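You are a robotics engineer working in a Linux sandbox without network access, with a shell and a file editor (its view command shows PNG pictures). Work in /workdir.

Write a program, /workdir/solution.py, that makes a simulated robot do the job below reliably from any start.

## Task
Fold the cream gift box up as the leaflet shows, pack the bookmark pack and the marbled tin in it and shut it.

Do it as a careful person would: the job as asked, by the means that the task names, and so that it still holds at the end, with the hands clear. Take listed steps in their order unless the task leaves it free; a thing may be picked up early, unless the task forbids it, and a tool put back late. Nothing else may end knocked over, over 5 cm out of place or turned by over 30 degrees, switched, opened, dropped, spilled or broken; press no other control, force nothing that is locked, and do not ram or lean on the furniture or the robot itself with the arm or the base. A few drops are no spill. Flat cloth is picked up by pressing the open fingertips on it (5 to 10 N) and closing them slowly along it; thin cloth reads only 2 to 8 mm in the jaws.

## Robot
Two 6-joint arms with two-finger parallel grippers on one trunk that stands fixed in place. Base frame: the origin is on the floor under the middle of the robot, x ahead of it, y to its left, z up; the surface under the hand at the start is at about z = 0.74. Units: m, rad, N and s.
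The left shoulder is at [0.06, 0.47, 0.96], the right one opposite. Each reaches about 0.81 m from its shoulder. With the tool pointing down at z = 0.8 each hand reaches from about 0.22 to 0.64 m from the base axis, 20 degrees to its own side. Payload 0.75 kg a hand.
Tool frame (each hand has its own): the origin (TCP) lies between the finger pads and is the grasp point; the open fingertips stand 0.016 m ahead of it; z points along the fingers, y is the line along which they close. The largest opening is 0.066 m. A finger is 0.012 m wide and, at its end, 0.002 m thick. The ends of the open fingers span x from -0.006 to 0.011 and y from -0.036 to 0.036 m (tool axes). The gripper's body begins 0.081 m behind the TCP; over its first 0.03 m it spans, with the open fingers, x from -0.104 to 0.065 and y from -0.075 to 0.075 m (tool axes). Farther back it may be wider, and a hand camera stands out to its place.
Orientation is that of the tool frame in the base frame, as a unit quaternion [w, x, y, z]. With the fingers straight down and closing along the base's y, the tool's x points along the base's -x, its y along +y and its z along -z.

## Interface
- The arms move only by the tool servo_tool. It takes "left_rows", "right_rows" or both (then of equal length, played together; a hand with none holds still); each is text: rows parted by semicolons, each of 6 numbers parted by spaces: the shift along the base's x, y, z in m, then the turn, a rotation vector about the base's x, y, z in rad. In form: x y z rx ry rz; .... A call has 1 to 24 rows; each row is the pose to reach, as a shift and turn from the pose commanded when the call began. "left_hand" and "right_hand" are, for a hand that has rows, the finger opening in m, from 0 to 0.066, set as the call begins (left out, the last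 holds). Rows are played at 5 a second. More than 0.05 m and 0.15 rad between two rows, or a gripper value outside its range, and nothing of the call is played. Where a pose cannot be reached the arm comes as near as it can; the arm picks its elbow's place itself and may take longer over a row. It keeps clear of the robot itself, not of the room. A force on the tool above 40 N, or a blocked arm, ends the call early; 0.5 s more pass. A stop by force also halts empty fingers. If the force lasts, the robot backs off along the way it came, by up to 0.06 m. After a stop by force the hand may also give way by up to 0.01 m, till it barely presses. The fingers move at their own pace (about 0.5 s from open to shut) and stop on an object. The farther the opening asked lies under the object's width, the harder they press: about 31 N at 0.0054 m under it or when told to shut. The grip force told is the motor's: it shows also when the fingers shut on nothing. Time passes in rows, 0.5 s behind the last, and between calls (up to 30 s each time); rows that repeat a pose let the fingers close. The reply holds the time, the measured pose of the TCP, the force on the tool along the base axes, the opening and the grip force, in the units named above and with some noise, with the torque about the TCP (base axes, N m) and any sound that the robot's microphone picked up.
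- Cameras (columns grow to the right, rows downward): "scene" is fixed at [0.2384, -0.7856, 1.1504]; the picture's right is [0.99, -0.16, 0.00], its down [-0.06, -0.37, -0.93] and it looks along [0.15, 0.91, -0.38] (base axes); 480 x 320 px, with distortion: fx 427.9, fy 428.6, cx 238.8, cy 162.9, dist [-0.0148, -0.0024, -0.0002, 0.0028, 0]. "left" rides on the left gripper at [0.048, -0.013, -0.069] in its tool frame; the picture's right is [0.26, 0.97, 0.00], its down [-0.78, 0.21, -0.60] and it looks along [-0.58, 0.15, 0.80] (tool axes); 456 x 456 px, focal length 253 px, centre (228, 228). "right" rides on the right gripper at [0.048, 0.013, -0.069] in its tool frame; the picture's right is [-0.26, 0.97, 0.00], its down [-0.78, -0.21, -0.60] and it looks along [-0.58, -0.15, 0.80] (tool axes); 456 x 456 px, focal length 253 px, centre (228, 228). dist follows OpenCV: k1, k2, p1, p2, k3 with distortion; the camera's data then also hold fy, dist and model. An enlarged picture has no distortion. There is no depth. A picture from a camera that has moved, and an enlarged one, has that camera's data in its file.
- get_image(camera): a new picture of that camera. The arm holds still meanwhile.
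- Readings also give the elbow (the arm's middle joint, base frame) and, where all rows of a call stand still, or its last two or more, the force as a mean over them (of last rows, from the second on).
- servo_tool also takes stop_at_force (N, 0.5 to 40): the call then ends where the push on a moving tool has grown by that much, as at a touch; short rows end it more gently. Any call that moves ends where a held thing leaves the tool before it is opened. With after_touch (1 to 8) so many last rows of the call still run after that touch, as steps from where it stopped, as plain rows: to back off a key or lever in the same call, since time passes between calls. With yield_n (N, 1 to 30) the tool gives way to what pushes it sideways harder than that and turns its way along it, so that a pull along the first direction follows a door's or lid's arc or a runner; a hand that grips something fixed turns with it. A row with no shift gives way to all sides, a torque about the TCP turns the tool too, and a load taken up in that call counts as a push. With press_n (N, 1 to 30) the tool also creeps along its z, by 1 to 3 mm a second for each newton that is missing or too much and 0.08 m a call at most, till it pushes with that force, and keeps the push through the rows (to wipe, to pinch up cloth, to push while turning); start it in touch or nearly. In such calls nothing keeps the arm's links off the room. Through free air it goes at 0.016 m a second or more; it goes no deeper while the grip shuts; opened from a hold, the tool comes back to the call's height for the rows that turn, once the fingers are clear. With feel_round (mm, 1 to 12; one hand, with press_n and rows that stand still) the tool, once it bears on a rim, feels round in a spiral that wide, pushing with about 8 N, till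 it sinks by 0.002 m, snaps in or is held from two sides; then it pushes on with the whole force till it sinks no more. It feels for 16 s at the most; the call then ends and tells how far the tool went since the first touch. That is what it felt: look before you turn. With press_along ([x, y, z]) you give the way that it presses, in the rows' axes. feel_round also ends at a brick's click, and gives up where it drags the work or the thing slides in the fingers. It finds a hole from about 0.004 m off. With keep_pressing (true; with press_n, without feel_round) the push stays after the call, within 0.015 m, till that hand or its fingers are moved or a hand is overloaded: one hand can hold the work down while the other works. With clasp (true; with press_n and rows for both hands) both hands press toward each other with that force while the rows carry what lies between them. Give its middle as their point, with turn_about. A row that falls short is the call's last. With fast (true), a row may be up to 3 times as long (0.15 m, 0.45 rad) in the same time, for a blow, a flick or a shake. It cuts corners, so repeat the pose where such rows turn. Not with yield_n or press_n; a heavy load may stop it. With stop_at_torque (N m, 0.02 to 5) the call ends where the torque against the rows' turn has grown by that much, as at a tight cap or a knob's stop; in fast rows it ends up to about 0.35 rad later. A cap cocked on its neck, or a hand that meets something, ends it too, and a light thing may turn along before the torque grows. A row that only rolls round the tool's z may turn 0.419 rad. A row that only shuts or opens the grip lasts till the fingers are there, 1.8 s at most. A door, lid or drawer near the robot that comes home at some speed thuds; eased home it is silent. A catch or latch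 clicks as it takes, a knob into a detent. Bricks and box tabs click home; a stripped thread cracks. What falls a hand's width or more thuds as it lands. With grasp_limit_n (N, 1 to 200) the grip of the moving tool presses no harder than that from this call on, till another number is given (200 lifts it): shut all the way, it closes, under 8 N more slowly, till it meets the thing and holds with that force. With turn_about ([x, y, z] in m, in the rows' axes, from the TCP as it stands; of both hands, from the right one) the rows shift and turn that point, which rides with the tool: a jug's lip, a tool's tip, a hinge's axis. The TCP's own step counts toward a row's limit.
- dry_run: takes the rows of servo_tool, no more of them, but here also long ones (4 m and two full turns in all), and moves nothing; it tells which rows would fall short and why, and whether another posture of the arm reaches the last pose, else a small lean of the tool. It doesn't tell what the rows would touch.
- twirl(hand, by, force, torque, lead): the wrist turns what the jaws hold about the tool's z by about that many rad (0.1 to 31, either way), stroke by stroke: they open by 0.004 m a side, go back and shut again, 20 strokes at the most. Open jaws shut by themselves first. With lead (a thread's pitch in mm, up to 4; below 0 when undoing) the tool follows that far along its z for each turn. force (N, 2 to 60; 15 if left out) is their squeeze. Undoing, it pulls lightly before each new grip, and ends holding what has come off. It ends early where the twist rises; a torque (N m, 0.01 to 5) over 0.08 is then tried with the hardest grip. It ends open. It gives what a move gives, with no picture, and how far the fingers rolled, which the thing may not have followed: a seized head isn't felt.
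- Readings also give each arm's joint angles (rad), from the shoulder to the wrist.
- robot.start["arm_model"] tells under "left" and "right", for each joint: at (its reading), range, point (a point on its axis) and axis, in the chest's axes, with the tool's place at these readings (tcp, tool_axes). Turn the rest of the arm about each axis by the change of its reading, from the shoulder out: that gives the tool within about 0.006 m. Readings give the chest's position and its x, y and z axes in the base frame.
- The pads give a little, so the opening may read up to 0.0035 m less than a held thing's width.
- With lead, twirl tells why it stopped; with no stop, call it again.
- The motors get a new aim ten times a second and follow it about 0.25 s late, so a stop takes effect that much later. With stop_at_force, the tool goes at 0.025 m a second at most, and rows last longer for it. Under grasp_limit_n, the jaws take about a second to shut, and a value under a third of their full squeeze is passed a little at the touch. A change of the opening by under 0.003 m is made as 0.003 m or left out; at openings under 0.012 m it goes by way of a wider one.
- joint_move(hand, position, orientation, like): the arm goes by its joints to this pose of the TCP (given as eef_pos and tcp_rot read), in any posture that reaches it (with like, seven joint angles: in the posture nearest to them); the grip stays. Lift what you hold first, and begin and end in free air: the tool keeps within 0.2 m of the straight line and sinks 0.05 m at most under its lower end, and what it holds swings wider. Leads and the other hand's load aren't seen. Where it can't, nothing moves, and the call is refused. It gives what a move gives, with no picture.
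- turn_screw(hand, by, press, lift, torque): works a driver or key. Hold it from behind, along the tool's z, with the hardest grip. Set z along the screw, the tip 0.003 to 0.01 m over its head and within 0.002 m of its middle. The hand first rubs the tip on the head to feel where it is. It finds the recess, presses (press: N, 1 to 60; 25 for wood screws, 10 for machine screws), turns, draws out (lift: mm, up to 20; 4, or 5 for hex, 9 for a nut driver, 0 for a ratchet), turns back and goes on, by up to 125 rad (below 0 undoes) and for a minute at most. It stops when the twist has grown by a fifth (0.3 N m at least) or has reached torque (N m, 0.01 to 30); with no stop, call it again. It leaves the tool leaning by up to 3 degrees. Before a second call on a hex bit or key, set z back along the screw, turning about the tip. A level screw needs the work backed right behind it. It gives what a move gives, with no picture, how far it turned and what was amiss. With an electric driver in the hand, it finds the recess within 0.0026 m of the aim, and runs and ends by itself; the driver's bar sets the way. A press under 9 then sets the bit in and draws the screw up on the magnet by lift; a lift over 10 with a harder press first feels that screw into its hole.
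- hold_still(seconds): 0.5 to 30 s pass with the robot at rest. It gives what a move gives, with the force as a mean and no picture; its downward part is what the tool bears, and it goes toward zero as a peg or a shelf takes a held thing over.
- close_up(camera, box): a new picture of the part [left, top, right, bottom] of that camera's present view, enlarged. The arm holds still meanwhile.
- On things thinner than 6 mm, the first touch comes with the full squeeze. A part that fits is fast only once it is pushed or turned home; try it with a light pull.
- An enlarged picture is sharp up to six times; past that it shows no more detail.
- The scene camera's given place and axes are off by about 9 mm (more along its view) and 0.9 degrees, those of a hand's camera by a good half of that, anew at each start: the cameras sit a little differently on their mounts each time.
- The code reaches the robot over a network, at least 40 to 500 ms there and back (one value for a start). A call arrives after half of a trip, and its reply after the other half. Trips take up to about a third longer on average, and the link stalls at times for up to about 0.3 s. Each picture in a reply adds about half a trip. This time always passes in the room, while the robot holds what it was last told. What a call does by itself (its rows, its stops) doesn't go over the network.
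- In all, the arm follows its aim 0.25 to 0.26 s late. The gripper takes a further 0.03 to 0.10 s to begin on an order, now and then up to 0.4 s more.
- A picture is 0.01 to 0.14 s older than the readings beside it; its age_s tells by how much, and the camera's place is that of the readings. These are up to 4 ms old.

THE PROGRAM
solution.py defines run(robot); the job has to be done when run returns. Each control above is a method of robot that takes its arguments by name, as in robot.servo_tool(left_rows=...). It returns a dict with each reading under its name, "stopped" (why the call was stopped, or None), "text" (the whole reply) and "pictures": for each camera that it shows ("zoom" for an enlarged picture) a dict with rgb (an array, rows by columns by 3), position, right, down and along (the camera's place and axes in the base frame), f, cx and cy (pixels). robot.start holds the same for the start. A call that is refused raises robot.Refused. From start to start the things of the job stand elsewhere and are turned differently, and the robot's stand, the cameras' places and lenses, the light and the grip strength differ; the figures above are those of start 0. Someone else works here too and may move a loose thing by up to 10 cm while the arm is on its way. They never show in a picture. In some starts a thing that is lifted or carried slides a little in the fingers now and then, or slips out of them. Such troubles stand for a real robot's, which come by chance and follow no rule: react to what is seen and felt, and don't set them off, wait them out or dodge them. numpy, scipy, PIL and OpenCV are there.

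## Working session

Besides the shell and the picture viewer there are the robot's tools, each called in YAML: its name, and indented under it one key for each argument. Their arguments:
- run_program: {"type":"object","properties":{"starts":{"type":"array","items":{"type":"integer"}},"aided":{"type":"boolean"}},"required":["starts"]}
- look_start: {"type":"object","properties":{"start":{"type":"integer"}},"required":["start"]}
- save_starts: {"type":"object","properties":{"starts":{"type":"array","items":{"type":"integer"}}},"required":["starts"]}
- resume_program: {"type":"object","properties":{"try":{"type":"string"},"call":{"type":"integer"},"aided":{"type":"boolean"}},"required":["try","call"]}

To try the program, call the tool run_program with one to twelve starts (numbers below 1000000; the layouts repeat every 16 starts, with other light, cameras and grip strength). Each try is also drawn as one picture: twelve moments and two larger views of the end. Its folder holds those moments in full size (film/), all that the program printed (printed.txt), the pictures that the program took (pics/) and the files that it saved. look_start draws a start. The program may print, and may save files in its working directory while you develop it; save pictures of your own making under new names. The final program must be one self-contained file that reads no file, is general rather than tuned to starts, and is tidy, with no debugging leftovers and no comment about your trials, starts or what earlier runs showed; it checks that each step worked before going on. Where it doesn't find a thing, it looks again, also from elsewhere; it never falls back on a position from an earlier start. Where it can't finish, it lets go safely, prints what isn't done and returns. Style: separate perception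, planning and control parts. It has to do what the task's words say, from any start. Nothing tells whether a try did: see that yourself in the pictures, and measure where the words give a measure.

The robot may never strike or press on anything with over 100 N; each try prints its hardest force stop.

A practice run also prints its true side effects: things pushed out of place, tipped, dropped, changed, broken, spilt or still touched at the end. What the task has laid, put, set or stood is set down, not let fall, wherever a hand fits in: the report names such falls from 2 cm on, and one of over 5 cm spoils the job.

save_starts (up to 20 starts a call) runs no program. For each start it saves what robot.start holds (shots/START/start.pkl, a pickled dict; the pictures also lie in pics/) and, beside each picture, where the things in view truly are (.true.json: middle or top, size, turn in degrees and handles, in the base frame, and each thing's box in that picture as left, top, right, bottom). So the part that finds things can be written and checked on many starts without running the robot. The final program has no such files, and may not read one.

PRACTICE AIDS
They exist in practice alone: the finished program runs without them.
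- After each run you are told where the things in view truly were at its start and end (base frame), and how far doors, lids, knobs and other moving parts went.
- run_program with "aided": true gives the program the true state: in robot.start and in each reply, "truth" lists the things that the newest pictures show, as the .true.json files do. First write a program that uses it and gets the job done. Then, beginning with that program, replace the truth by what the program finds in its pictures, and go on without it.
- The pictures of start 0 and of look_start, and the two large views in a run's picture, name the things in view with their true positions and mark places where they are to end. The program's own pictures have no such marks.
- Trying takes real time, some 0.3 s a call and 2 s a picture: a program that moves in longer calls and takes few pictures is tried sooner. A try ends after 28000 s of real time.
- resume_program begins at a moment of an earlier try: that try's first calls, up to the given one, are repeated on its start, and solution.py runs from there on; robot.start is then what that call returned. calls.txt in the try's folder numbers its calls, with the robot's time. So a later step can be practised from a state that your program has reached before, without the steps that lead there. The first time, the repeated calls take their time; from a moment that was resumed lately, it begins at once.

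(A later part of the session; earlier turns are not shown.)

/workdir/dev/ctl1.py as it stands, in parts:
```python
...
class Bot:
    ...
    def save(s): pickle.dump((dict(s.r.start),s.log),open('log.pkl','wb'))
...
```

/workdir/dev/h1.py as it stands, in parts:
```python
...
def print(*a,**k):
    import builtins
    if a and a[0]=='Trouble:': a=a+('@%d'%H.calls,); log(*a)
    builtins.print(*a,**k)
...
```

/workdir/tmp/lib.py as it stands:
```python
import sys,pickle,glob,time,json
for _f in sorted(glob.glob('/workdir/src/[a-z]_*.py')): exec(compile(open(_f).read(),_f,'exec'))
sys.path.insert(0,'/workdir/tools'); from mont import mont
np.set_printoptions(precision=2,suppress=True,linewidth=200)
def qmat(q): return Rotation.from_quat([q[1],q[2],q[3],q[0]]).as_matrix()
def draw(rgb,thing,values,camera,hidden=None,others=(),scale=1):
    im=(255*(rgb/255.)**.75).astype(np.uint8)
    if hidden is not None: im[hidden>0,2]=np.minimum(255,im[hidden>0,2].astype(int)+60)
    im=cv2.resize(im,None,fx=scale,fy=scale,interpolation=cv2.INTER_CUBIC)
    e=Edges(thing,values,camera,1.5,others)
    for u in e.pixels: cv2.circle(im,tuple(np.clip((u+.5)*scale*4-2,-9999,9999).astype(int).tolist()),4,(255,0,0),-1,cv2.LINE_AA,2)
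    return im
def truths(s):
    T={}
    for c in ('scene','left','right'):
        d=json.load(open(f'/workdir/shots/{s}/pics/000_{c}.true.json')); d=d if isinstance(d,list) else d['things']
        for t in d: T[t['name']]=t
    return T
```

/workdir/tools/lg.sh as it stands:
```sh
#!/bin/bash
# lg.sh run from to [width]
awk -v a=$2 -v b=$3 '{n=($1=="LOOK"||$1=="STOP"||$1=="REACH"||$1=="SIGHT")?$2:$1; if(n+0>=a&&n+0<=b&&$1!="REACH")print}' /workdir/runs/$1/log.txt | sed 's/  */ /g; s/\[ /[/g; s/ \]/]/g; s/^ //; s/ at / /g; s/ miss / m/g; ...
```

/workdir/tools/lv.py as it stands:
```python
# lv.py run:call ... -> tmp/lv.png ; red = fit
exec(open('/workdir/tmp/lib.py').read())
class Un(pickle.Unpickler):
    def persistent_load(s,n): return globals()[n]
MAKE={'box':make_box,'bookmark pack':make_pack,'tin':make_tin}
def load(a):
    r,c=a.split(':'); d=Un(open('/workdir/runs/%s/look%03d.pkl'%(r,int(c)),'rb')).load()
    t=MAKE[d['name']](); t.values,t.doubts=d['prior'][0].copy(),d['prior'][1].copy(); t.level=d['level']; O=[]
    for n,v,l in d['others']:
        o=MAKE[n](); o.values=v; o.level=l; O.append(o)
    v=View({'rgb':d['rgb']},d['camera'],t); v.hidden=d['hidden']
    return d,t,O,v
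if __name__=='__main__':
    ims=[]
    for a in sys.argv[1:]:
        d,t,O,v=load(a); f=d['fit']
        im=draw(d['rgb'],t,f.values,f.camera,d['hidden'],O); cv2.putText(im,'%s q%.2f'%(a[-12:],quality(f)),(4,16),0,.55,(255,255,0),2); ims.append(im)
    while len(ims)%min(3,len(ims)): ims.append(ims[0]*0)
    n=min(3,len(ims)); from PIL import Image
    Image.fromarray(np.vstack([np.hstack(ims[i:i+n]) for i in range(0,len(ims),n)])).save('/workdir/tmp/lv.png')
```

```bash
cd /workdir; echo "--- 26"; tools/lg.sh 065_start26 379 402 230; echo "--- 31"; tools/lg.sh 065_start31 94 104 200; echo "--- 28"; tools/lg.sh 065_start28 133 142 200; echo "--- 18"; tools/lg.sh 065_start18 424 432 200
```

```text
--- 26
LOOK 379 r box ok=1 q=0.82 n=256 tries=1 cpu8.4 spot [410.9 -1. -4.4] d[-2.8 -2.9 0.5] bias [0.2 0.2 0.7] err [-7.6 -1.5 0.3] fr=89/90~1 ri=79/79~4 in=97/100~3 li=0/4~0 ns=88/89~2 nfe=86/90~2 nbe=90/90~2 fs=88/89~1 ffe=86/90~2 fbe
380 t610 R n5 [-60.5 -273.1 224.8] m[-0.7 1.3 2.8] w65.8 F[5. 6. 1.] | fr=90 ri=79 in=100 ba=-6 li=4 ns=89 nfe=90 nbe=90 fbe=88
381 t611 R n3 [-60.3 -274.6 199.4] m[-0.5 -0.1 -0.6] w65.8 F[0. 1. 4.] | fr=90 ri=79 in=100 ba=-6 li=4 nfe=90 nbe=90 ffe=90 fbe=88
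382 t612 L n6 [-107.2 184.9 92.9] m[-1.2 -0.1 -1.6] w65.5 F[-5. 5. 2.] | ri=79 in=100 ba=-6 li=4 ns=89 nfe=90 nbe=90 fs=89 fbe=88
383 t614 L n3 [-106.7 183.3 71.8] m[-0.7 -1.7 -0.7] w65.5 F[1. -1. 4.] | ri=79 in=100 ba=-6 li=4 ns=89 nfe=90 nbe=90 fs=89 fbe=88
LOOK 384 l box ok=1 q=0.74 n=228 tries=1 cpu0.4 spot [411. -1.5 -4.5] d[0.2 -0.5 -0.1] bias [0. 0.1 1.2] err [-7.5 -2. 0.1] ri=76/79~3 in=97/100~3 ba=-0/-6~0 li=-0/4~0 ns=88/89~1 nfe=86/90~2 nbe=90/90~2 fs=88/89~2 fbe=87/88~2
385 t615 L n2 [-99.2 184.3 20.3] m[-0.2 -0.7 -0.7] w65.5 F[1. -0. 3.] | ri=79 in=100 ba=-6 li=4 ns=89 nfe=90 nbe=90 fs=89 fbe=88
386 t617 L n5 [-99.7 184.5 0.8] m[-0.8 -0.5 -0.2] w65.5 F[3. -4. 23.] | ri=79 in=100 ba=-6 li=4 ns=89 nfe=90 nbe=90 fs=89 fbe=88
387 t618 L n4 [-97.6 184.8 1.1] m[-1.6 -0.2 -0.] w58.9 F[3. -5. 19.] | ri=79 in=100 ba=-6 li=4 ns=89 nfe=90 nbe=90 fs=89 fbe=88
388 t620 L n5 [-87.7 187.1 16.2] m[-0.9 2.1 -3.7] w41.3 F[-1. 0. 15.] | ri=79 in=100 ba=-6 li=4 ns=89 nfe=90 nbe=90 nw=9 fs=89 fbe=88
389 t622 L n7 [-94.5 182.9 54.6] m[0.2 -2.1 0.9] w57.6 F[7. -6. -4.] | ri=79 in=100 ba=-6 li=4 ns=89 nfe=90 nbe=90 nw=9 fs=89 fbe=88
390 t623 L n2 [-104.7 184.6 94.9] m[1.3 -0.4 0.4] w65.5 F[6. -5. -4.] | ri=79 in=100 ba=-6 li=4 ns=89 nfe=90 nbe=90 nw=9 fs=89 fbe=88
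391 t624 L n3 [-105.9 183.1 72.4] m[0.1 -1.9 -0.1] w65.5 F[1. -1. 3.] | ri=79 in=100 ba=-6 li=4 ns=89 nfe=90 nbe=90 nw=9 fs=89 fbe=88
LOOK 392 l box ok=1 q=0.78 n=235 tries=1 cpu0.7 spot [410.9 -1.1 -4.3] d[-0.1 0.4 0.3] bias [0.1 -0.2 1.3] err [-7.5 -2.6 -0.2] ri=75/79~2 in=96/100~3 ba=-0/-6~0 li=-0/4~0 ns=89/89~1 nfe=86/90~2 nbe=90/90~2 nw=13/9~4 fs=88/89~2 fb
393 t626 L n2 [-97.4 184.2 31.7] m[0.6 -0.8 0.3] w65.5 F[-3. 3. 4.] | ri=79 in=100 ba=-6 li=4 ns=89 nfe=90 nbe=90 nw=9 fs=89 fbe=88
394 t628 L n5 [-97.8 185.7 2.5] m[0.1 0.7 -0.] w65.3 F[3. -2. 24.] | ri=79 in=100 ba=-6 li=4 ns=89 nfe=90 nbe=90 nw=9 fs=89 fbe=88
395 t629 L n4 [-95.4 186. 2.5] m[-0.4 1. -0.] w59.7 F[1. -1. 22.] | ri=79 in=100 ba=-6 li=4 ns=89 nfe=90 nbe=90 nw=9 fs=89 fbe=88
396 t631 L n6 [-85.1 186.8 20.] m[-4.4 1.8 -0.3] w43.7 F[-6. 1. 21.] | ri=79 in=100 ba=-6 li=4 ns=89 nfe=90 nbe=90 nw=76 fs=89 fbe=88
397 t632 L n24 [-81. 184.8 16.9] m[-13.7 -0.2 10.5] w37.2 F[14. -7. 1.] | ri=79 in=100 ba=-6 li=4 ns=89 nfe=90 nbe=90 nw=58 fs=89 fbe=88
STOP 397 row 3 (left hand): 40 N (the readings are from after the stop); 
398 t633 L n1 [-83.2 186.8 17.6] m[-2.1 2. -1.3] w37.0 F[12. -7. -6.] | ri=79 in=100 ba=-6 li=5 ns=89 nfe=90 nbe=90 nw=58 fs=89 fbe=88
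399 t634 L n5 [-50. 186.5 46.8] m[-2.3 3.2 -2.3] w66.0 F[-13. 7. 3.] | ri=79 in=100 ba=-8 li=2 ns=89 nfe=90 nbe=90 nw=37 fs=89 fbe=88
400 t636 L n2 [-49.9 186.3 68.2] m[-2.3 3. -4.9] w66.0 F[15. -7. -7.] | ri=79 in=100 ba=-9 ns=89 nfe=90 nbe=90 nw=37 fs=89 fbe=88
401 t638 L n7 [-101.6 264.2 221.] m[-0.8 -0.1 -1.] w66.0 F[6. -4. -0.] | ri=79 in=100 ba=-9 ns=89 nfe=90 nbe=90 nw=37 fs=89 fbe=88
402 t639 L n3 [-103.8 265.5 195.7] m[-3. 1.2 -4.3] w66.0 F[-0. -0. 2.] | ri=79 in=100 ba=-9 ns=89 nfe=90 nbe=90 nw=37 fs=89 fbe=88
--- 31
94 t165 L n5 [-107. 0.9 17.8] m[-4. 0.9 -1.] w51.3 F[-4. 1. 20.] | ns=40
95 t166 L n6 [-112. -2. 59.4] m[-0.3 -2. -0.8] w65.9 F[6. -8. -4.] | ns=15
96 t168 L n2 [-110.6 0. 93.3] m[-0.1 0. -1.2] w65.9 F[1. -2. -6.] | ns=15
97 t169 L n3 [-109.5 -0.1 72.7] m[1. -0.1 0.2] w65.9 F[1. -1. 4.] | ns=15
LOOK 98 l box ok=1 q=0.85 n=114 tries=1 cpu0.6 spot [394.6 121.7 -1.6] d[5.5 -1.7 0.3] bias [-0.4 0.2 0.3] err [0.1 -0.5 -0.3] ns=17/15~2
99 t171 L n2 [-108.2 0.9 36.1] m[1.4 0.9 -0.2] w65.9 F[-5. 6. 2.] | ns=15
100 t173 L n6 [-108.6 1.1 2.6] m[1.1 1.1 0.1] w65.9 F[-1. 2. 24.] | ns=15
101 t174 L n4 [-106.4 1.5 2.5] m[0.2 1.5 0.] w60.5 F[-2. 2. 23.] | ns=16
102 t177 L n6 [-101.2 1.4 19.1] m[-5.2 1.4 -2.1] w41.0 F[2. -2. 1.] | ns=60
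STOP 102 row 6 (left hand): 40 N (the readings are from after the stop); 
103 t178 L n1 [-100.8 1.6 23.9] m[0.4 0.3 2.8] w32.7 F[3. -4. -2.] | ns=64
104 t180 L n5 [-69.6 1.4 54.] m[1.2 0.7 -0.3] w65.6 F[-9. 7. 2.] | ns=32
--- 28
LOOK 133 l box ok=1 q=0.82 n=111 tries=1 cpu1.0 spot [396.4 136.7 0.7] d[3.9 -0.6 0.2] bias [-0.2 0. 0.1] err [-1.1 0.7 0.2] ns=85/85~0 nfe=-9/-10~1 nbe=-7/-10~5
134 t221 L n5 [111.4 19.6 96.5] m[0.9 4.6 2.] w65.8 F[-10. 10. 1.] | ns=85 nfe=-10 nbe=-10
135 t222 L n3 [111.7 15.6 75.2] m[1.2 0.6 2.7] w65.8 F[1. -1. 3.] | ns=85 nfe=-10 nbe=-10
LOOK 136 l box ok=1 q=0.88 n=86 tries=1 cpu0.4 spot [396.6 135.2 1.] d[0.2 -1.5 0.3] bias [-0.1 0.7 0.9] err [-0.9 -0.8 0.5] ns=85/85~2 nfe=-9/-10~1 nbe=-7/-10~5
137 t224 L n2 [111.8 14. 23.8] m[0.2 -1. 2.8] w65.8 F[-11. 8. 3.] | ns=85 nfe=-10 nbe=-10
138 t226 L n5 [111.6 14.1 2.2] m[-0.1 -0.9 1.2] w65.8 F[3. -2. 20.] | ns=85 nfe=-10 nbe=-10
139 t227 L n4 [108.5 14.1 1.9] m[-0.2 -0.9 0.7] w58.6 F[1. 0. 22.] | ns=85 nfe=-10 nbe=-10
140 t229 L n5 [102.7 14.4 17.2] m[0.1 -0.6 -1.3] w49.8 F[0. 1. 2.] | ns=85 nfe=-10 nbe=-10 fs=16
STOP 140 row 5 (left hand): 40 N (the readings are from after the stop); 
141 t230 L n1 [102.1 14.5 17.6] m[-0.6 0.1 -1.7] w50.1 F[6. -5. -5.] | ns=85 nfe=-10 nbe=-10 fs=16
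142 t232 L n6 [78.5 15.9 54.2] m[-0.8 1.2 -3.5] w65.9 F[8. -8. -6.] | ns=85 nfe=-10 nbe=-10 fs=16
--- 18
424 t668 L n3 [0.6 254.7 72.3] m[0.6 -0.8 -0.2] w65.8 F[2. -1. 3.] | fr=89 ri=82 fl=42 ns=89 nfe=90 nbe=89 nw=94 fs=89 fbe=88 fw=96
LOOK 425 l box ok=1 q=0.84 n=59 tries=1 cpu0.6 spot [384.8 3. -1.3] d[2.8 -6.8 -0.2] bias [-0.2 0.4 -0.2] err [-4.9 -2.5 -0.4] fr=88/89~2 ri=72/82~2 fl=39/42~3 ns=89/89~2 nfe=86/90~2 nbe=88/89~2 nw=94
426 t669 L n1 [-1. 244.2 47.2] m[-1. -1.3 -0.2] w65.8 F[-6. 4. 3.] | fr=89 ri=82 fl=42 ns=89 nfe=90 nbe=89 nw=94 fs=89 fbe=88 fw=96
427 t671 L n6 [-1.1 244.6 1.7] m[-1.1 -0.9 -0.8] w65.8 F[2. -2. 22.] | fr=89 ri=82 fl=42 ns=89 nfe=90 nbe=89 nw=94 fs=89 fbe=88 fw=96
428 t672 L n4 [-2. 238.6 1.9] m[-2. -1. -0.6] w51.1 F[0. -1. 17.] | fr=89 ri=82 fl=46 ns=89 nfe=90 nbe=89 nw=94 fs=89 fbe=88 fw=96
429 t674 L n6 [-2.1 224.9 14.3] m[-2.1 7.4 5.1] w31.7 F[-10. 12. 32.] | fr=89 ri=82 in=97 fl=113 ns=89 nbe=89 nw=94 fs=89 fbe=88 fw=96
430 t675 L n8 [-1.5 228.4 20.2] m[-1.5 -9.1 -33.6] w37.7 F[-7. 7. 2.] | fr=89 ri=82 in=97 fl=62 ns=89 nbe=89 nw=94 fs=89 fbe=87 fw=96
STOP 430 row 2 (left hand): 48 N (the readings are from after the stop); 
431 t676 L n1 [-2.7 229.3 21.1] m[-1.2 0.9 -1.1] w38.0 F[-2. 0. -2.] | fr=89 ri=82 in=97 fl=55 ns=89 nbe=89 nw=94 fs=89 fbe=87 fw=96
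432 t677 L n5 [-1.4 195.7 49.1] m[-1.2 0.1 -3.9] w66.0 F[-9. 11. 2.] | fr=89 ri=82 li=-2 fl=55 ns=89 nfe=90 nbe=89 nw=94 fs=89 fbe=87 fw=96
```

```bash
cd /workdir; tools/lg.sh 065_start26 402 420 200; grep -n "" runs/065_start26/calls.txt | sed -n '397,400p' | cut -c1-900
```

```text
402 t639 L n3 [-103.8 265.5 195.7] m[-3. 1.2 -4.3] w66.0 F[-0. -0. 2.] | ri=79 in=100 ba=-9 ns=89 nfe=90 nbe=90 nw=37 fs=89 fbe=88
403 t640 L n6 [-106.6 184.5 96.5] m[-0.6 -0.5 2.] w66.0 F[-4. 3. 1.] | fr=90 ri=79 in=100 ba=-9 li=2 ns=89 nbe=90 nw=37 ffe=90 fbe=88
404 t642 L n3 [-106.8 185.2 73.] m[-0.8 0.2 0.5] w66.0 F[1. -1. 3.] | fr=90 ri=79 in=100 ba=-9 li=2 ns=89 nbe=90 nw=37 ffe=90 fbe=88
LOOK 405 l box ok=0 q=0.21 n=240 tries=1 cpu0.9 spot [416.9 -0.8 -0.4] d[6. 0.3 3.8] bias [0.1 -0.2 1.3] err [10.7 -0.2 -0.1] fr=87/90~2 ri=75/79~2 in=96/100~3 ba=-0/-9~0 li=-0/2~0 ns=87/89~1 nbe=90/9
406 t644 L n5 [-90.4 121.7 213.7] m[-2.5 -6.8 7.1] w66.0 F[0. -3. -1.] | in=100 ba=-22 li=-32 ns=89 nfe=90 nbe=90 nw=37 fs=89 ffe=90 fbe=88
407 t645 L n3 [-82.2 127.6 192.3] m[5.6 -0.9 7.7] w65.8 F[4. 0. 11.] | in=100 ba=-21 li=-32 ns=89 nfe=90 nbe=90 nw=32 fs=89 ffe=90 fbe=88
LOOK 408 l box ok=0 q=0.14 n=261 tries=2 cpu2.2 spot [320.1 28.6 -48.7] d[-90.8 29.7 -44.4] bias [0.1 -0.2 1.3] err [131.9 36.4 46.] in=96/100~3 ba=-0/-21~0 li=-0/-32~0 ns=89/89~1 nfe=86/90~2 nbe=90/9
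409 t651 L n15 [-92.2 282.5 217.1] m[4.9 5. 1.3] w65.8 F[9. 1. -1.] | fr=90 ri=79 in=100 ba=13 li=27 ns=89 nfe=90 nbe=90 nw=25 fbe=88
410 t652 L n3 [-91. 282. 193.9] m[6.1 4.5 0.1] w66.0 F[3. -2. 4.] | fr=90 ri=79 in=100 ba=16 li=31 ns=89 nfe=90 nbe=90 nw=20 fbe=88
LOOK 411 l box ok=0 q=0.09 n=350 tries=3 cpu4.2 spot [246. 137.7 -165.7] d[-164.9 138.8 -161.4] bias [0.1 -0.2 1.3] err [95.8 -223.6 -1.] fr=87/90~2 ri=75/79~2 in=96/100~3 ba=-0/16~0 li=-0/31~0 ns=89/
412 t659 L n8 [38.5 214.6 313.6] m[-1.5 -1. -0.] w66.0 F[-14. 2. -4.] | fr=90 ri=79 in=100 ba=2 li=13 ns=89 nfe=90 nbe=90 nw=33 fs=89 ffe=90 fbe=88 heard: thud
413 t660 L n3 [39.5 214.3 290.4] m[-0.5 -1.2 -1.3] w66.0 F[22. -4. 4.] | heard: thud, thud
LOOK 414 l box ok=0 q=0.31 n=334 tries=3 cpu4.3 spot [263.8 -10.2 -148.5] d[-147.1 -9.1 -144.2] bias [0.1 -0.2 1.3] err [nan nan nan]
415 t667 L n8 [-193.1 32.9 220.6] m[-7.8 -4.4 0.7] w66.0 F[-1. -2. 3.] | 
416 t668 L n3 [-187.1 34.7 199.1] m[-1.8 -2.6 1.2] w66.0 F[0. -1. 3.] | 
LOOK 417 l box ok=0 q=0.21 n=193 tries=3 cpu4.4 spot [643.1 223.8 -139.4] d[232.2 224.8 -135.1] bias [0.1 -0.2 1.3] err [nan nan nan]
418 t674 L n6 [-100.8 263.3 226.4] m[-0. -1. 4.4] w66.0 F[6. -4. 2.] | 
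419 t675 L n3 [-100.2 264.7 200.9] m[0.5 0.3 0.9] w66.0 F[0. -1. 3.] | 
420 t677 L n6 [-106. 184. 94.7] m[0. -1. 0.2] w66.0 F[-3. 3. 2.] | 
397:397 631.9 s servo_tool
398:398 632.7 s servo_tool
399:399 634.5 s servo_tool
400:400 635.5 s servo_tool
```

View /workdir/runs/065_start26/film.png

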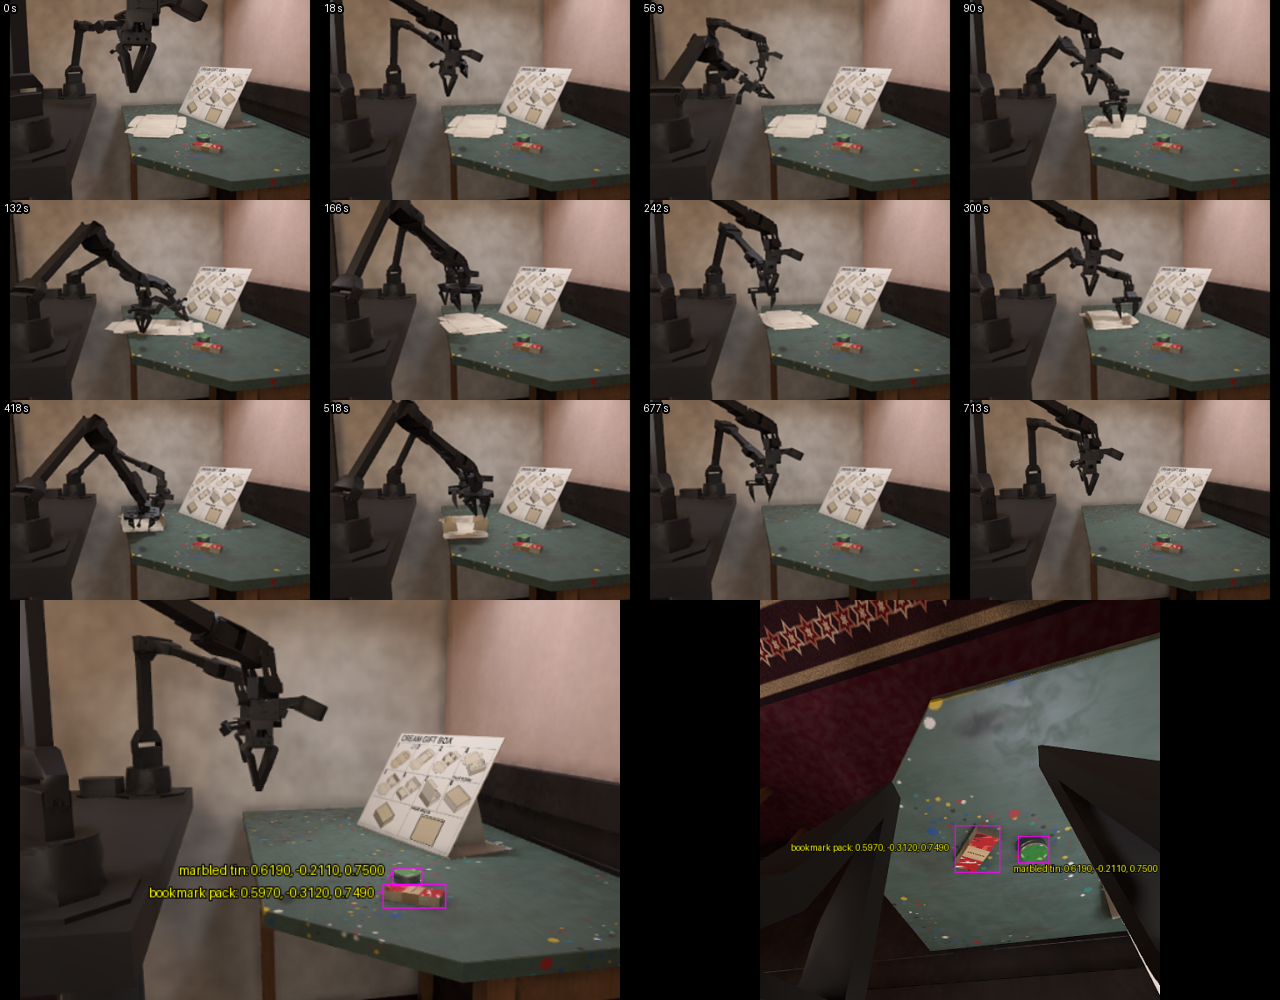

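```bash
cd /workdir; ls runs/065_start26/pics | grep -v json | tail -22 | tr '\n' ' '; python3 - <<'E'
from PIL import Image
import glob
fs=[sorted(glob.glob('runs/065_start26/pics/%03d_*.png'%c))[0] for c in (379,384,392,405,408,411)]
W=Image.new('RGB',(456*3,456*2))
for k,f in enumerate(fs): W.paste(Image.open(f),(456*(k%3),456*(k//3)))
W.save('tmp/v.png')
E
tools/lg.sh 065_start26 355 378 170
```

```text
329_left.png 335_left.png 340_right.png 344_right.png 359_right.png 362_right.png 372_right.png 379_right.png 382_right.png 424_right.png 430_left.png 438_left.png 452_left.png 455_left.png 458_left.png 461_left.png 464_left.png 470_left.png 473_left.png 476_left.png 479_left.png 482_left.png 355 t561 R n2 [0.1 -54.4 25.6] m[0.1 1.6 4.1] w27.8 F[-6. -11. 8.] | fr=89 ri=98 in=45 ns=90 nfe=90 nbe=90 fs=90 ffe=90 fbe=88
356 t563 R n7 [1.2 -57.6 24.2] m[1.2 5.6 6.9] w18.4 F[2. 3. 16.] | fr=90 ri=96 in=62 ns=90 nfe=90 nbe=90 fs=90 ffe=90 fbe=88
357 t565 R n5 [1.3 -58.5 25.5] m[1.3 4.7 9.] w16.6 F[8. 9. 6.] | fr=89 ri=94 in=65 ns=90 nfe=90 nbe=90 fs=90 ffe=90 fbe=88
358 t566 R n4 [-0.1 -59.4 26.3] m[-0.1 3.9 9.3] w16.5 F[-3. -4. 3.] | fr=89 ri=94 in=65 ns=90 nfe=90 nbe=90 fs=90 ffe=90 fbe=88
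359 t568 R n5 [0.3 -59.1 25.5] m[0.3 4.1 9.2] w16.3 F[5. 5. 9.] | fr=89 ri=94 in=66 ns=90 nfe=90 nbe=90 fs=90 ffe=90 fbe=88
360 t569 R n5 [0.3 -58.7 24.5] m[0.3 4.6 7.5] w16.9 F[-6. -9. 15.] | fr=89 ri=94 in=66 ns=90 nfe=90 nbe=90 fs=90 ffe=90 fbe=88
361 t571 R n6 [0.4 -59.5 23.7] m[0.4 3.6 7.7] w15.0 F[6. 7. 6.] | fr=88 ri=84 in=80 ns=89 nfe=90 nbe=90 fs=90 ffe=90 fbe=88
362 t573 R n6 [0.6 -59.5 22.9] m[0.6 3.8 5.9] w15.4 F[-7. -9. 14.] | fr=89 ri=84 in=81 ns=89 nfe=90 nbe=90 fs=90 ffe=90 fbe=88
363 t575 R n7 [0.8 -61.5 22.7] m[0.8 1.6 6.8] w11.2 F[6. 7. 8.] | fr=90 ri=69 in=108 ba=-10 li=8 ns=88 nfe=90 nbe=90 fs=88 ffe=90 fbe=88
364 t577 R n7 [0.8 -61.9 21.7] m[0.8 1.3 4.7] w9.2 F[-5. -9. 14.] | fr=90 ri=70 in=108 ns=88 nfe=90 nbe=90 fs=88 ffe=90 fbe=88
365 t578 R n3 [1.6 -61.8 17.7] m[1.6 1.5 4.7] w10.0 F[-2. -3. 14.] | fr=90 ri=70 in=108 ns=88 nfe=90 nbe=90 fs=88 ffe=90 fbe=88
366 t580 R n6 [0.1 -61.9 6.3] m[0.1 1.4 -6.7] w10.0 F[7. 9. 13.] | fr=90 ri=70 in=108 ns=88 nfe=90 nbe=90 fs=88 ffe=90 fbe=88
367 t582 R n7 [-3.2 -63.5 5.6] m[-3.2 -0.4 -6.3] w9.5 F[11. 17. -0.] | fr=90 ri=71 in=109 ba=-25 li=18 ns=88 nfe=90 nbe=90 fs=88 ffe=90 fbe=88
368 t584 R n7 [-3.5 -68. 5.3] m[-3.5 -4.7 -7.7] w8.3 F[-8. -14. 4.] | fr=90 ri=80 in=101 ba=-4 li=5 ns=89 nfe=90 nbe=90 fs=89 ffe=90 fbe=88 heard: click, click
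369 t585 R n3 [-2.7 -67.3 4.7] m[-2.7 -4.1 -4.3] w8.7 F[-11. -15. 10.] | fr=90 ri=80 in=101 ba=-4 li=5 ns=89 nfe=90 nbe=90 fs=89 ffe=90 fbe=88
370 t587 R n6 [-1.8 -66.9 2.6] m[-1.8 -3.6 -6.4] w9.0 F[-2. -2. 22.] | fr=90 ri=80 in=101 ba=-4 li=5 ns=89 nfe=90 nbe=90 fs=89 ffe=90 fbe=88
371 t588 R n2 [0.5 -65.3 2.9] m[0.5 -2. 0.2] w8.9 F[-0. -4. 10.] | fr=90 ri=80 in=101 ba=-4 li=5 ns=89 nfe=90 nbe=90 fs=89 ffe=90 fbe=88
372 t590 R n4 [1.5 -65.8 3.1] m[1.5 -2.5 0.2] w23.6 F[-7. -10. 6.] | fr=90 ri=79 in=100 ba=-5 li=5 ns=89 nfe=90 nbe=90 fs=89 ffe=90 fbe=88
373 t591 R n3 [-0.6 -63.6 72.6] m[-0.6 -0.3 -1.1] w23.8 F[2. 2. -6.] | fr=90 ri=79 in=100 ba=-5 li=5 nfe=90 nbe=90 fs=89 ffe=90 fbe=88
374 t593 L n3 [-0.4 109.1 73.5] m[-0.4 3.1 -0.2] w59.5 F[2. -2. -6.] | fr=90 ri=79 in=100 ba=-6 li=4 ns=89 nfe=90 nbe=90 fs=89 ffe=90 fbe=88
375 t596 L n10 [-106.4 258.5 224.] m[0.1 -1.4 2.] w65.5 F[8. -4. -1.] | fr=90 ri=79 in=100 ba=-6 li=4 ns=89 nfe=90 nbe=90 fs=89 ffe=90 fbe=88
376 t597 L n3 [-106.7 259.3 199.8] m[-0.3 -0.5 -0.2] w65.5 F[0. -0. 4.] | fr=90 ri=79 in=100 ba=-6 ns=89 nfe=90 nbe=90 fs=89 ffe=90 fbe=88
377 t598 R n4 [9.5 -82.8 232.1] m[1.7 -1.6 0.5] w65.8 F[2. 2. -3.] | fr=90 ri=79 in=100 li=4 ns=89 nfe=90 nbe=90 fs=89 ffe=90 fbe=88
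378 t599 R n3 [8.4 -82. 211.6] m[0.6 -0.8 2.] w65.8 F[-0. 0. 3.] | fr=90 ri=79 in=100 li=4 ns=89 nfe=90 nbe=90 fs=89 ffe=90 fbe=88Traceback (most recent call last):
  File "<stdin>", line 3, in <module>
IndexError: list index out of range
```

View /workdir/tmp/v.png

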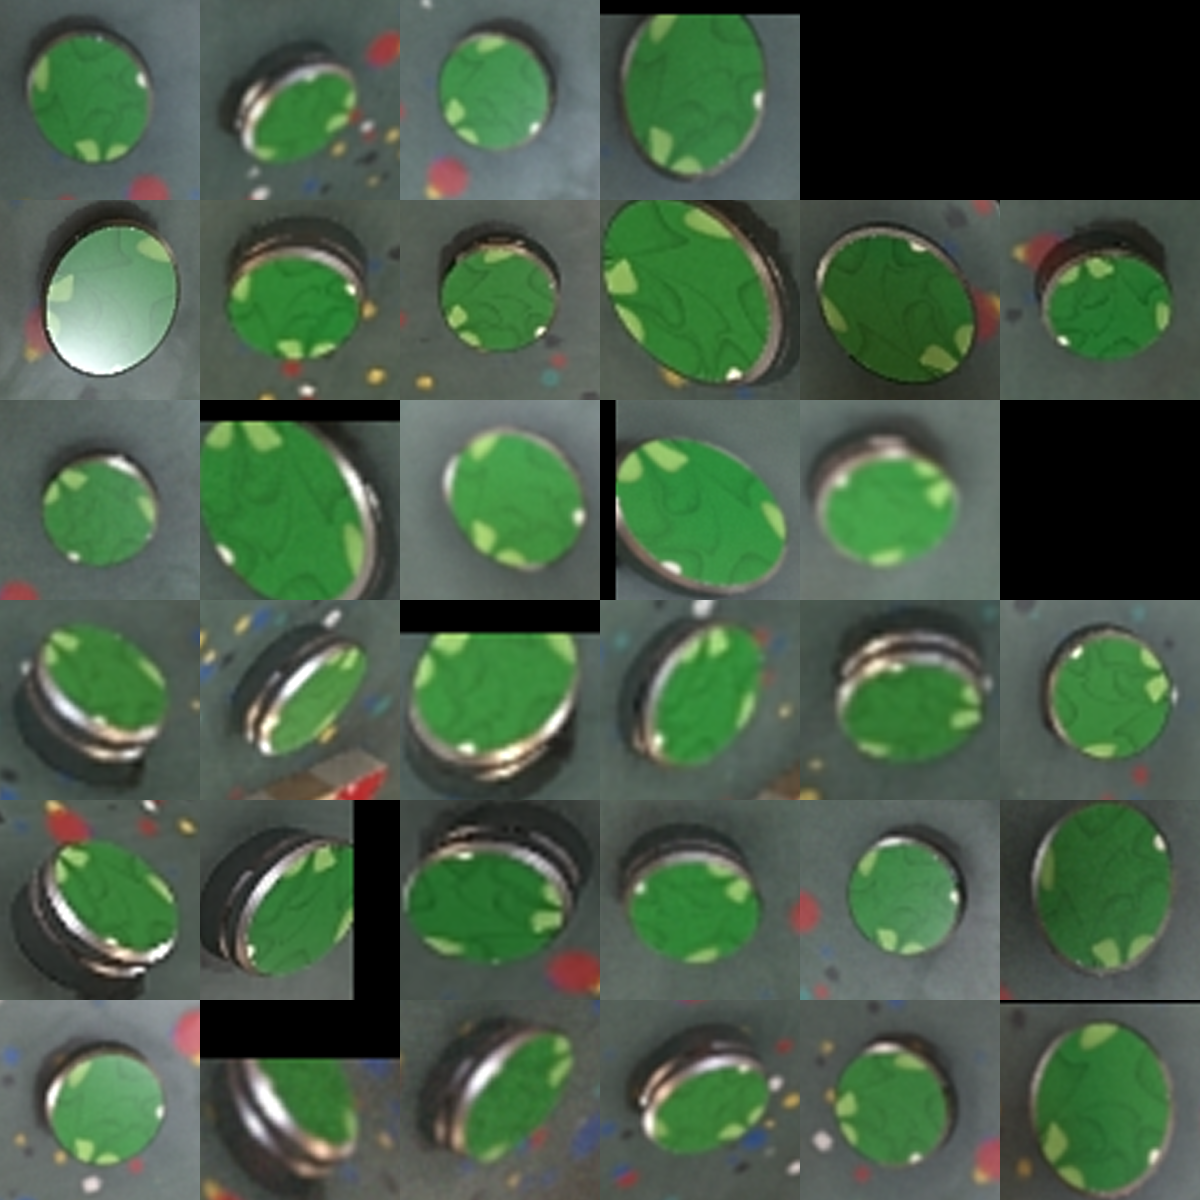

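```bash
cd /workdir; python3 tools/lv.py 065_start26:379 065_start26:392 065_start26:405 065_start26:408 065_start26:411 2>&1 | tail -3; python3 -c "
from PIL import Image; print(Image.open('/workdir/tmp/lv.png').size)"
```

```text
(1368, 912)
```

View /workdir/tmp/lv.png

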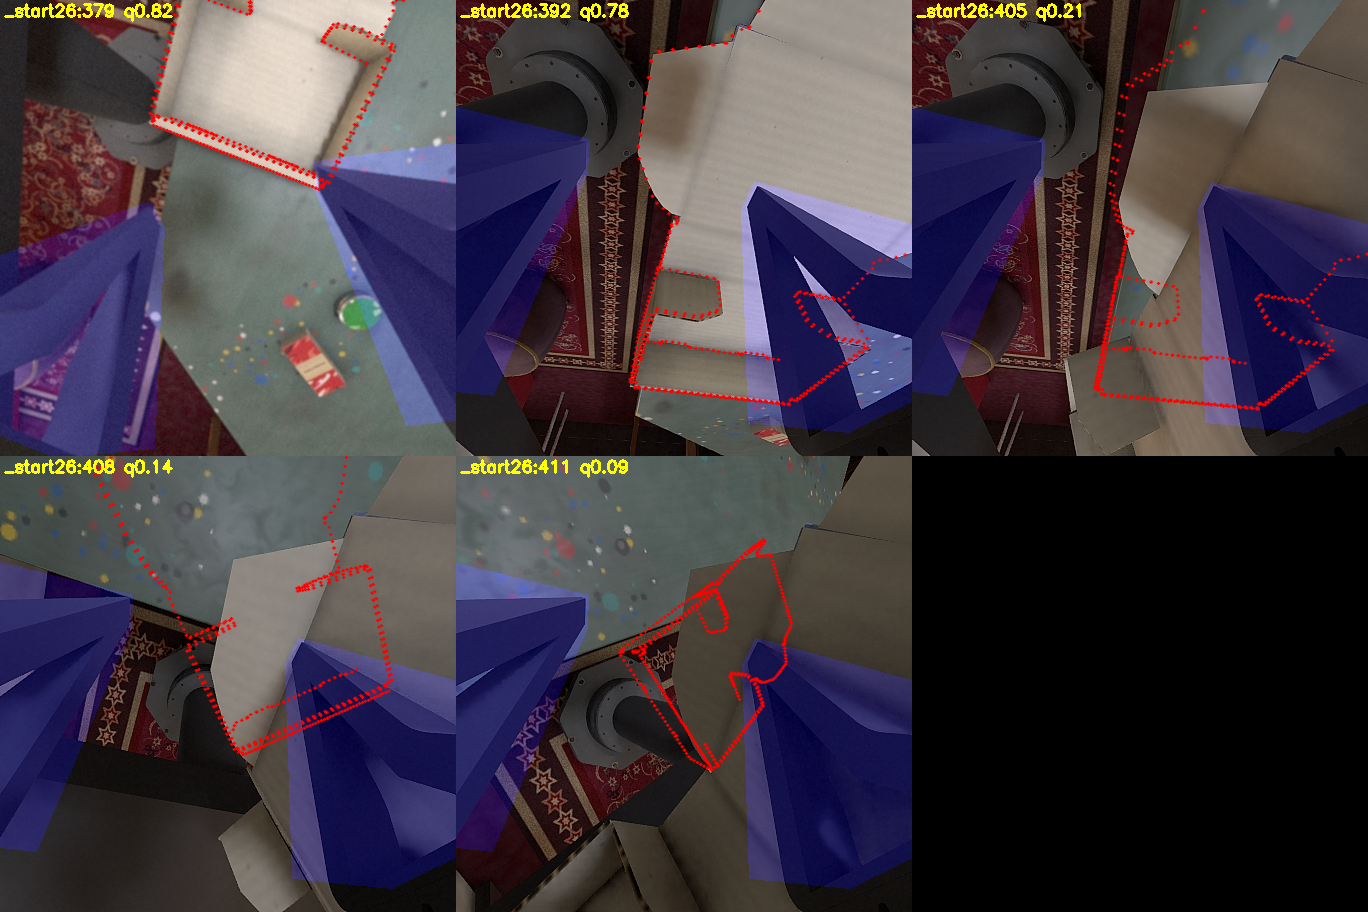

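```bash
cd /workdir; echo; tools/lg.sh 065_start16 140 216 150 | grep -v "w65\|w66" | cut -c1-170 | head -44
```

```text
LOOK 142 l box ok=1 q=0.78 n=116 tries=1 cpu0.7 spot [392.6 133.4 -3.3] d[-0.7 0.5 -0.1] bias [0. -0. 0.2] err [-3.4 2.9 0.2] ns=13/0~3
145 t230 L n4 [-106.1 3.2 2.2] m[1.4 3.2 -0.3] w46.5 F[2. -2. 17.] | 
146 t232 L n6 [-99.7 11.7 7.5] m[-5. 11.7 -11.8] w10.8 F[-7. 6. 4.] | 
147 t234 L n8 [-103.7 -0.4 58.9] m[-1.3 -0.4 -1.3] w49.7 F[5. -8. -3.] | 
LOOK 150 l box ok=1 q=0.77 n=113 tries=1 cpu0.6 spot [398.3 132.1 -2.2] d[5.7 -1.3 1.] bias [-0.4 0.1 0.1] err [-5.2 3.6 0.6] ns=17/0~2
153 t241 L n4 [-105.8 3.4 2.1] m[0.9 3.4 -0.4] w47.7 F[4. -3. 16.] | 
154 t243 L n6 [-99.1 12.3 7.6] m[-5. 12.3 -11.9] w12.0 F[-7. 6. 4.] | 
155 t245 L n8 [-102.6 0. 59.3] m[-0.9 0. -0.9] w49.9 F[6. -7. -3.] | 
LOOK 158 l box ok=1 q=0.78 n=116 tries=1 cpu0.6 spot [405. 130.4 -1.4] d[6.7 -1.7 0.8] bias [-0.5 0.1 -0.] err [-5.5 3.9 0.8] ns=18/0~2
161 t253 L n4 [-105.1 4.9 2.] m[1.3 4.9 -0.5] w46.5 F[3. -1. 14.] | 
162 t254 L n6 [-98.9 13.3 6.8] m[-5.5 13.3 -12.4] w10.3 F[-7. 6. 6.] | 
163 t257 L n7 [-101.9 0. 57.9] m[-0.4 0. -2.4] w49.8 F[6. -9. -4.] | 
LOOK 166 l box ok=1 q=0.72 n=116 tries=1 cpu0.6 spot [411.8 128. -0.6] d[6.8 -2.4 0.8] bias [-0.5 0.2 -0.2] err [-5.5 4.3 0.5] ns=16/1~2
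169 t264 L n4 [-105.3 4.3 1.6] m[1.6 4.3 -0.9] w47.1 F[4. -3. 19.] | 
170 t266 L n6 [-100.1 12.2 6.7] m[-6. 12.2 -12.6] w9.9 F[-6. 3. 4.] | 
171 t268 L n8 [-102.6 1.3 57.1] m[-0.8 1.3 -3.2] w50.3 F[7. -9. -4.] | 
LOOK 174 l box ok=1 q=0.75 n=121 tries=1 cpu0.6 spot [417.9 125. -0.3] d[6.1 -3. 0.3] bias [-0.4 0.2 -0.1] err [-4.6 4.2 0.3] ns=16/1~2
177 t275 L n4 [-105.5 4. 1.7] m[1.4 4. -0.8] w48.4 F[5. -5. 16.] | 
178 t277 L n6 [-99.7 12.4 6.4] m[-5.3 12.4 -13.2] w9.1 F[-9. 6. 5.] | 
179 t279 L n7 [-103.4 -2.5 58.1] m[-1.4 -2.5 -2.2] w50.2 F[5. -9. -3.] | 
LOOK 182 l box ok=1 q=0.72 n=122 tries=1 cpu0.7 spot [424.8 121.9 0.6] d[6.9 -3. 0.8] bias [-0.5 0.2 -0.2] err [-4.9 3.9 0.6] ns=15/0~2
LOOK 185 l box ok=1 q=0.81 n=105 tries=1 cpu0.3 spot [424.7 121.5 0.8] d[-0.1 -0.4 0.3] bias [-0.1 0.3 -0.9] err [-5. 3.5 0.8] ns=15/0~2
186 t288 L n5 [0.3 15.5 5.5] m[0.3 0.5 1.9] w43.9 F[1. -2. 4.] | 
187 t289 L n3 [-31.1 34. 2.8] m[2.8 0. -0.8] w44.1 F[9. -6. 6.] | 
188 t290 L n2 [-32.6 35. 2.7] m[1.3 1. -0.9] w43.9 F[9. -7. 6.] | 
189 t291 L n2 [1.8 14.9 16.2] m[1.8 -0.1 0.5] w43.9 F[4. -4. -6.] | 
LOOK 191 l box ok=1 q=0.74 n=139 tries=1 cpu0.3 spot [395.5 137.5 0.8] d[5. -2.5 0.3] bias [-0.5 0.2 -1.] err [-5.3 2.8 0.8] ns=15/0~2
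LOOK 194 l box ok=1 q=0.77 n=116 tries=1 cpu0.3 spot [396.4 137.9 0.4] d[0.9 0.4 -0.4] bias [-0.4 -0.2 0.4] err [-4.4 3.1 0.4] ns=15/0~2
197 t300 L n4 [-104.8 4.3 2.4] m[2.4 4.3 -0.1] w48.8 F[3. -1. 17.] | 
198 t302 L n6 [-99.8 13.5 6.] m[-5. 13.5 -13.7] w2.7 F[-6. 7. 4.] | 
199 t304 L n8 [-104. 0.5 57.8] m[-1.8 0.5 -2.4] w50.1 F[5. -8. -4.] | 
LOOK 202 l box ok=1 q=0.74 n=116 tries=1 cpu0.6 spot [403.1 135.3 1.3] d[6.8 -2.6 0.9] bias [-0.5 0.2 -0.2] err [-5.1 3.8 0.4] ns=17/1~2
205 t311 L n4 [-105.4 4.9 1.8] m[1.3 4.9 -0.7] w46.5 F[3. -2. 16.] | 
206 t313 L n6 [-97.9 12.2 6.4] m[-4.2 12.2 -12.8] w8.7 F[-6. 5. 6.] | 
207 t315 L n8 [-104.3 0.9 58.7] m[-2.7 0.9 -1.6] w50.3 F[6. -9. -4.] | 
LOOK 210 l box ok=1 q=0.72 n=119 tries=1 cpu0.6 spot [410.1 132.4 1.8] d[7. -2.9 0.5] bias [-0.5 0.2 0.] err [-5.4 4.2 0.6] ns=17/1~2
213 t322 L n4 [-102.9 3.5 1.7] m[3.9 3.5 -0.8] w46.3 F[4. -5. 19.] | 
214 t324 L n6 [-98.6 14.2 6.3] m[-4.8 14.2 -12.9] w3.1 F[-8. 7. 3.] | 
215 t327 L n7 [-102.2 0.9 56.3] m[-0.4 0.9 -3.9] w50.2 F[7. -8. -4.] | 
```

```bash
cd /workdir; tools/lg.sh 065_start16 124 144 190; python3 tools/lv.py 065_start16:134 065_start16:142 065_start16:150 2>&1 | tail -3
```

```text
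124 t199 L n5 [13.5 51.3 245.8] m[1.3 2.5 1.2] w65.7 F[-1. 0. 1.] | 
SIGHT 125 l True [392.9 132.4 -2.9] [397. 130.5 -3.5]
126 t202 L n7 [-96.5 187.2 173.9] m[-2.3 -3.8 0.] w65.7 F[7. 2. -2.] | 
127 t203 L n4 [-77.3 184.7 192.4] m[-1.3 -2.1 1.5] w65.7 F[0. 1. -5.] | 
SIGHT 128 l True [392.5 132.3 -2.9] [397. 130.5 -3.5]
129 t208 L n19 [-153.7 34.3 194.2] m[3.4 1.6 -2.2] w65.7 F[-0. -0. 4.] | 
130 t210 L n5 [-145.2 59.2 192.7] m[2.7 0.4 -1.1] w65.7 F[2. -7. -1.] | 
SIGHT 131 l True [392.3 132.7 -2.9] [397. 130.5 -3.5]
132 t213 L n11 [-110. 2.2 94.9] m[0.5 2.2 0.4] w65.7 F[-4. 6. 1.] | 
133 t215 L n3 [-109.5 0.8 72.5] m[1. 0.8 0.] w65.7 F[0. 0. 4.] | 
LOOK 134 l box ok=1 q=0.80 n=96 tries=1 cpu0.3 spot [393.3 132.8 -3.2] d[1.1 0.2 -0.3] bias [-0.5 -0.1 0.9] err [-3.7 2.3 0.2]
135 t216 L n2 [-110.5 1.1 21.] m[1.1 1.1 -0.1] w65.7 F[1. -2. 3.] | 
136 t218 L n5 [-111.2 1.5 1.3] m[0.5 1.5 0.2] w65.5 F[-2. 4. 23.] | 
137 t219 L n4 [-109. 1.8 1.6] m[-0.3 1.8 0.4] w59.5 F[-2. 3. 20.] | 
138 t221 L n5 [-105.2 8.2 12.9] m[-2.3 8.2 -5.8] w34.5 F[-2. 2. 11.] | 
139 t222 L n6 [-103.9 -0.9 58.5] m[0.1 -0.9 -1.7] w50.7 F[6. -8. -4.] | 
140 t224 L n2 [-112. -2.1 92.1] m[-1.5 -2.1 -2.4] w65.7 F[1. -0. -6.] | 
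141 t225 L n3 [-111.8 -0.8 73.] m[-1.3 -0.8 0.5] w65.7 F[-0. -1. 4.] | 
LOOK 142 l box ok=1 q=0.78 n=116 tries=1 cpu0.7 spot [392.6 133.4 -3.3] d[-0.7 0.5 -0.1] bias [0. -0. 0.2] err [-3.4 2.9 0.2] ns=13/0~3
143 t227 L n2 [-111.3 0.4 33.7] m[-0.9 0.4 0.3] w65.7 F[1. -1. 4.] | 
144 t228 L n6 [-111.6 1.3 2.] m[-1.2 1.3 -0.5] w65.7 F[-1. 2. 21.] | 
```

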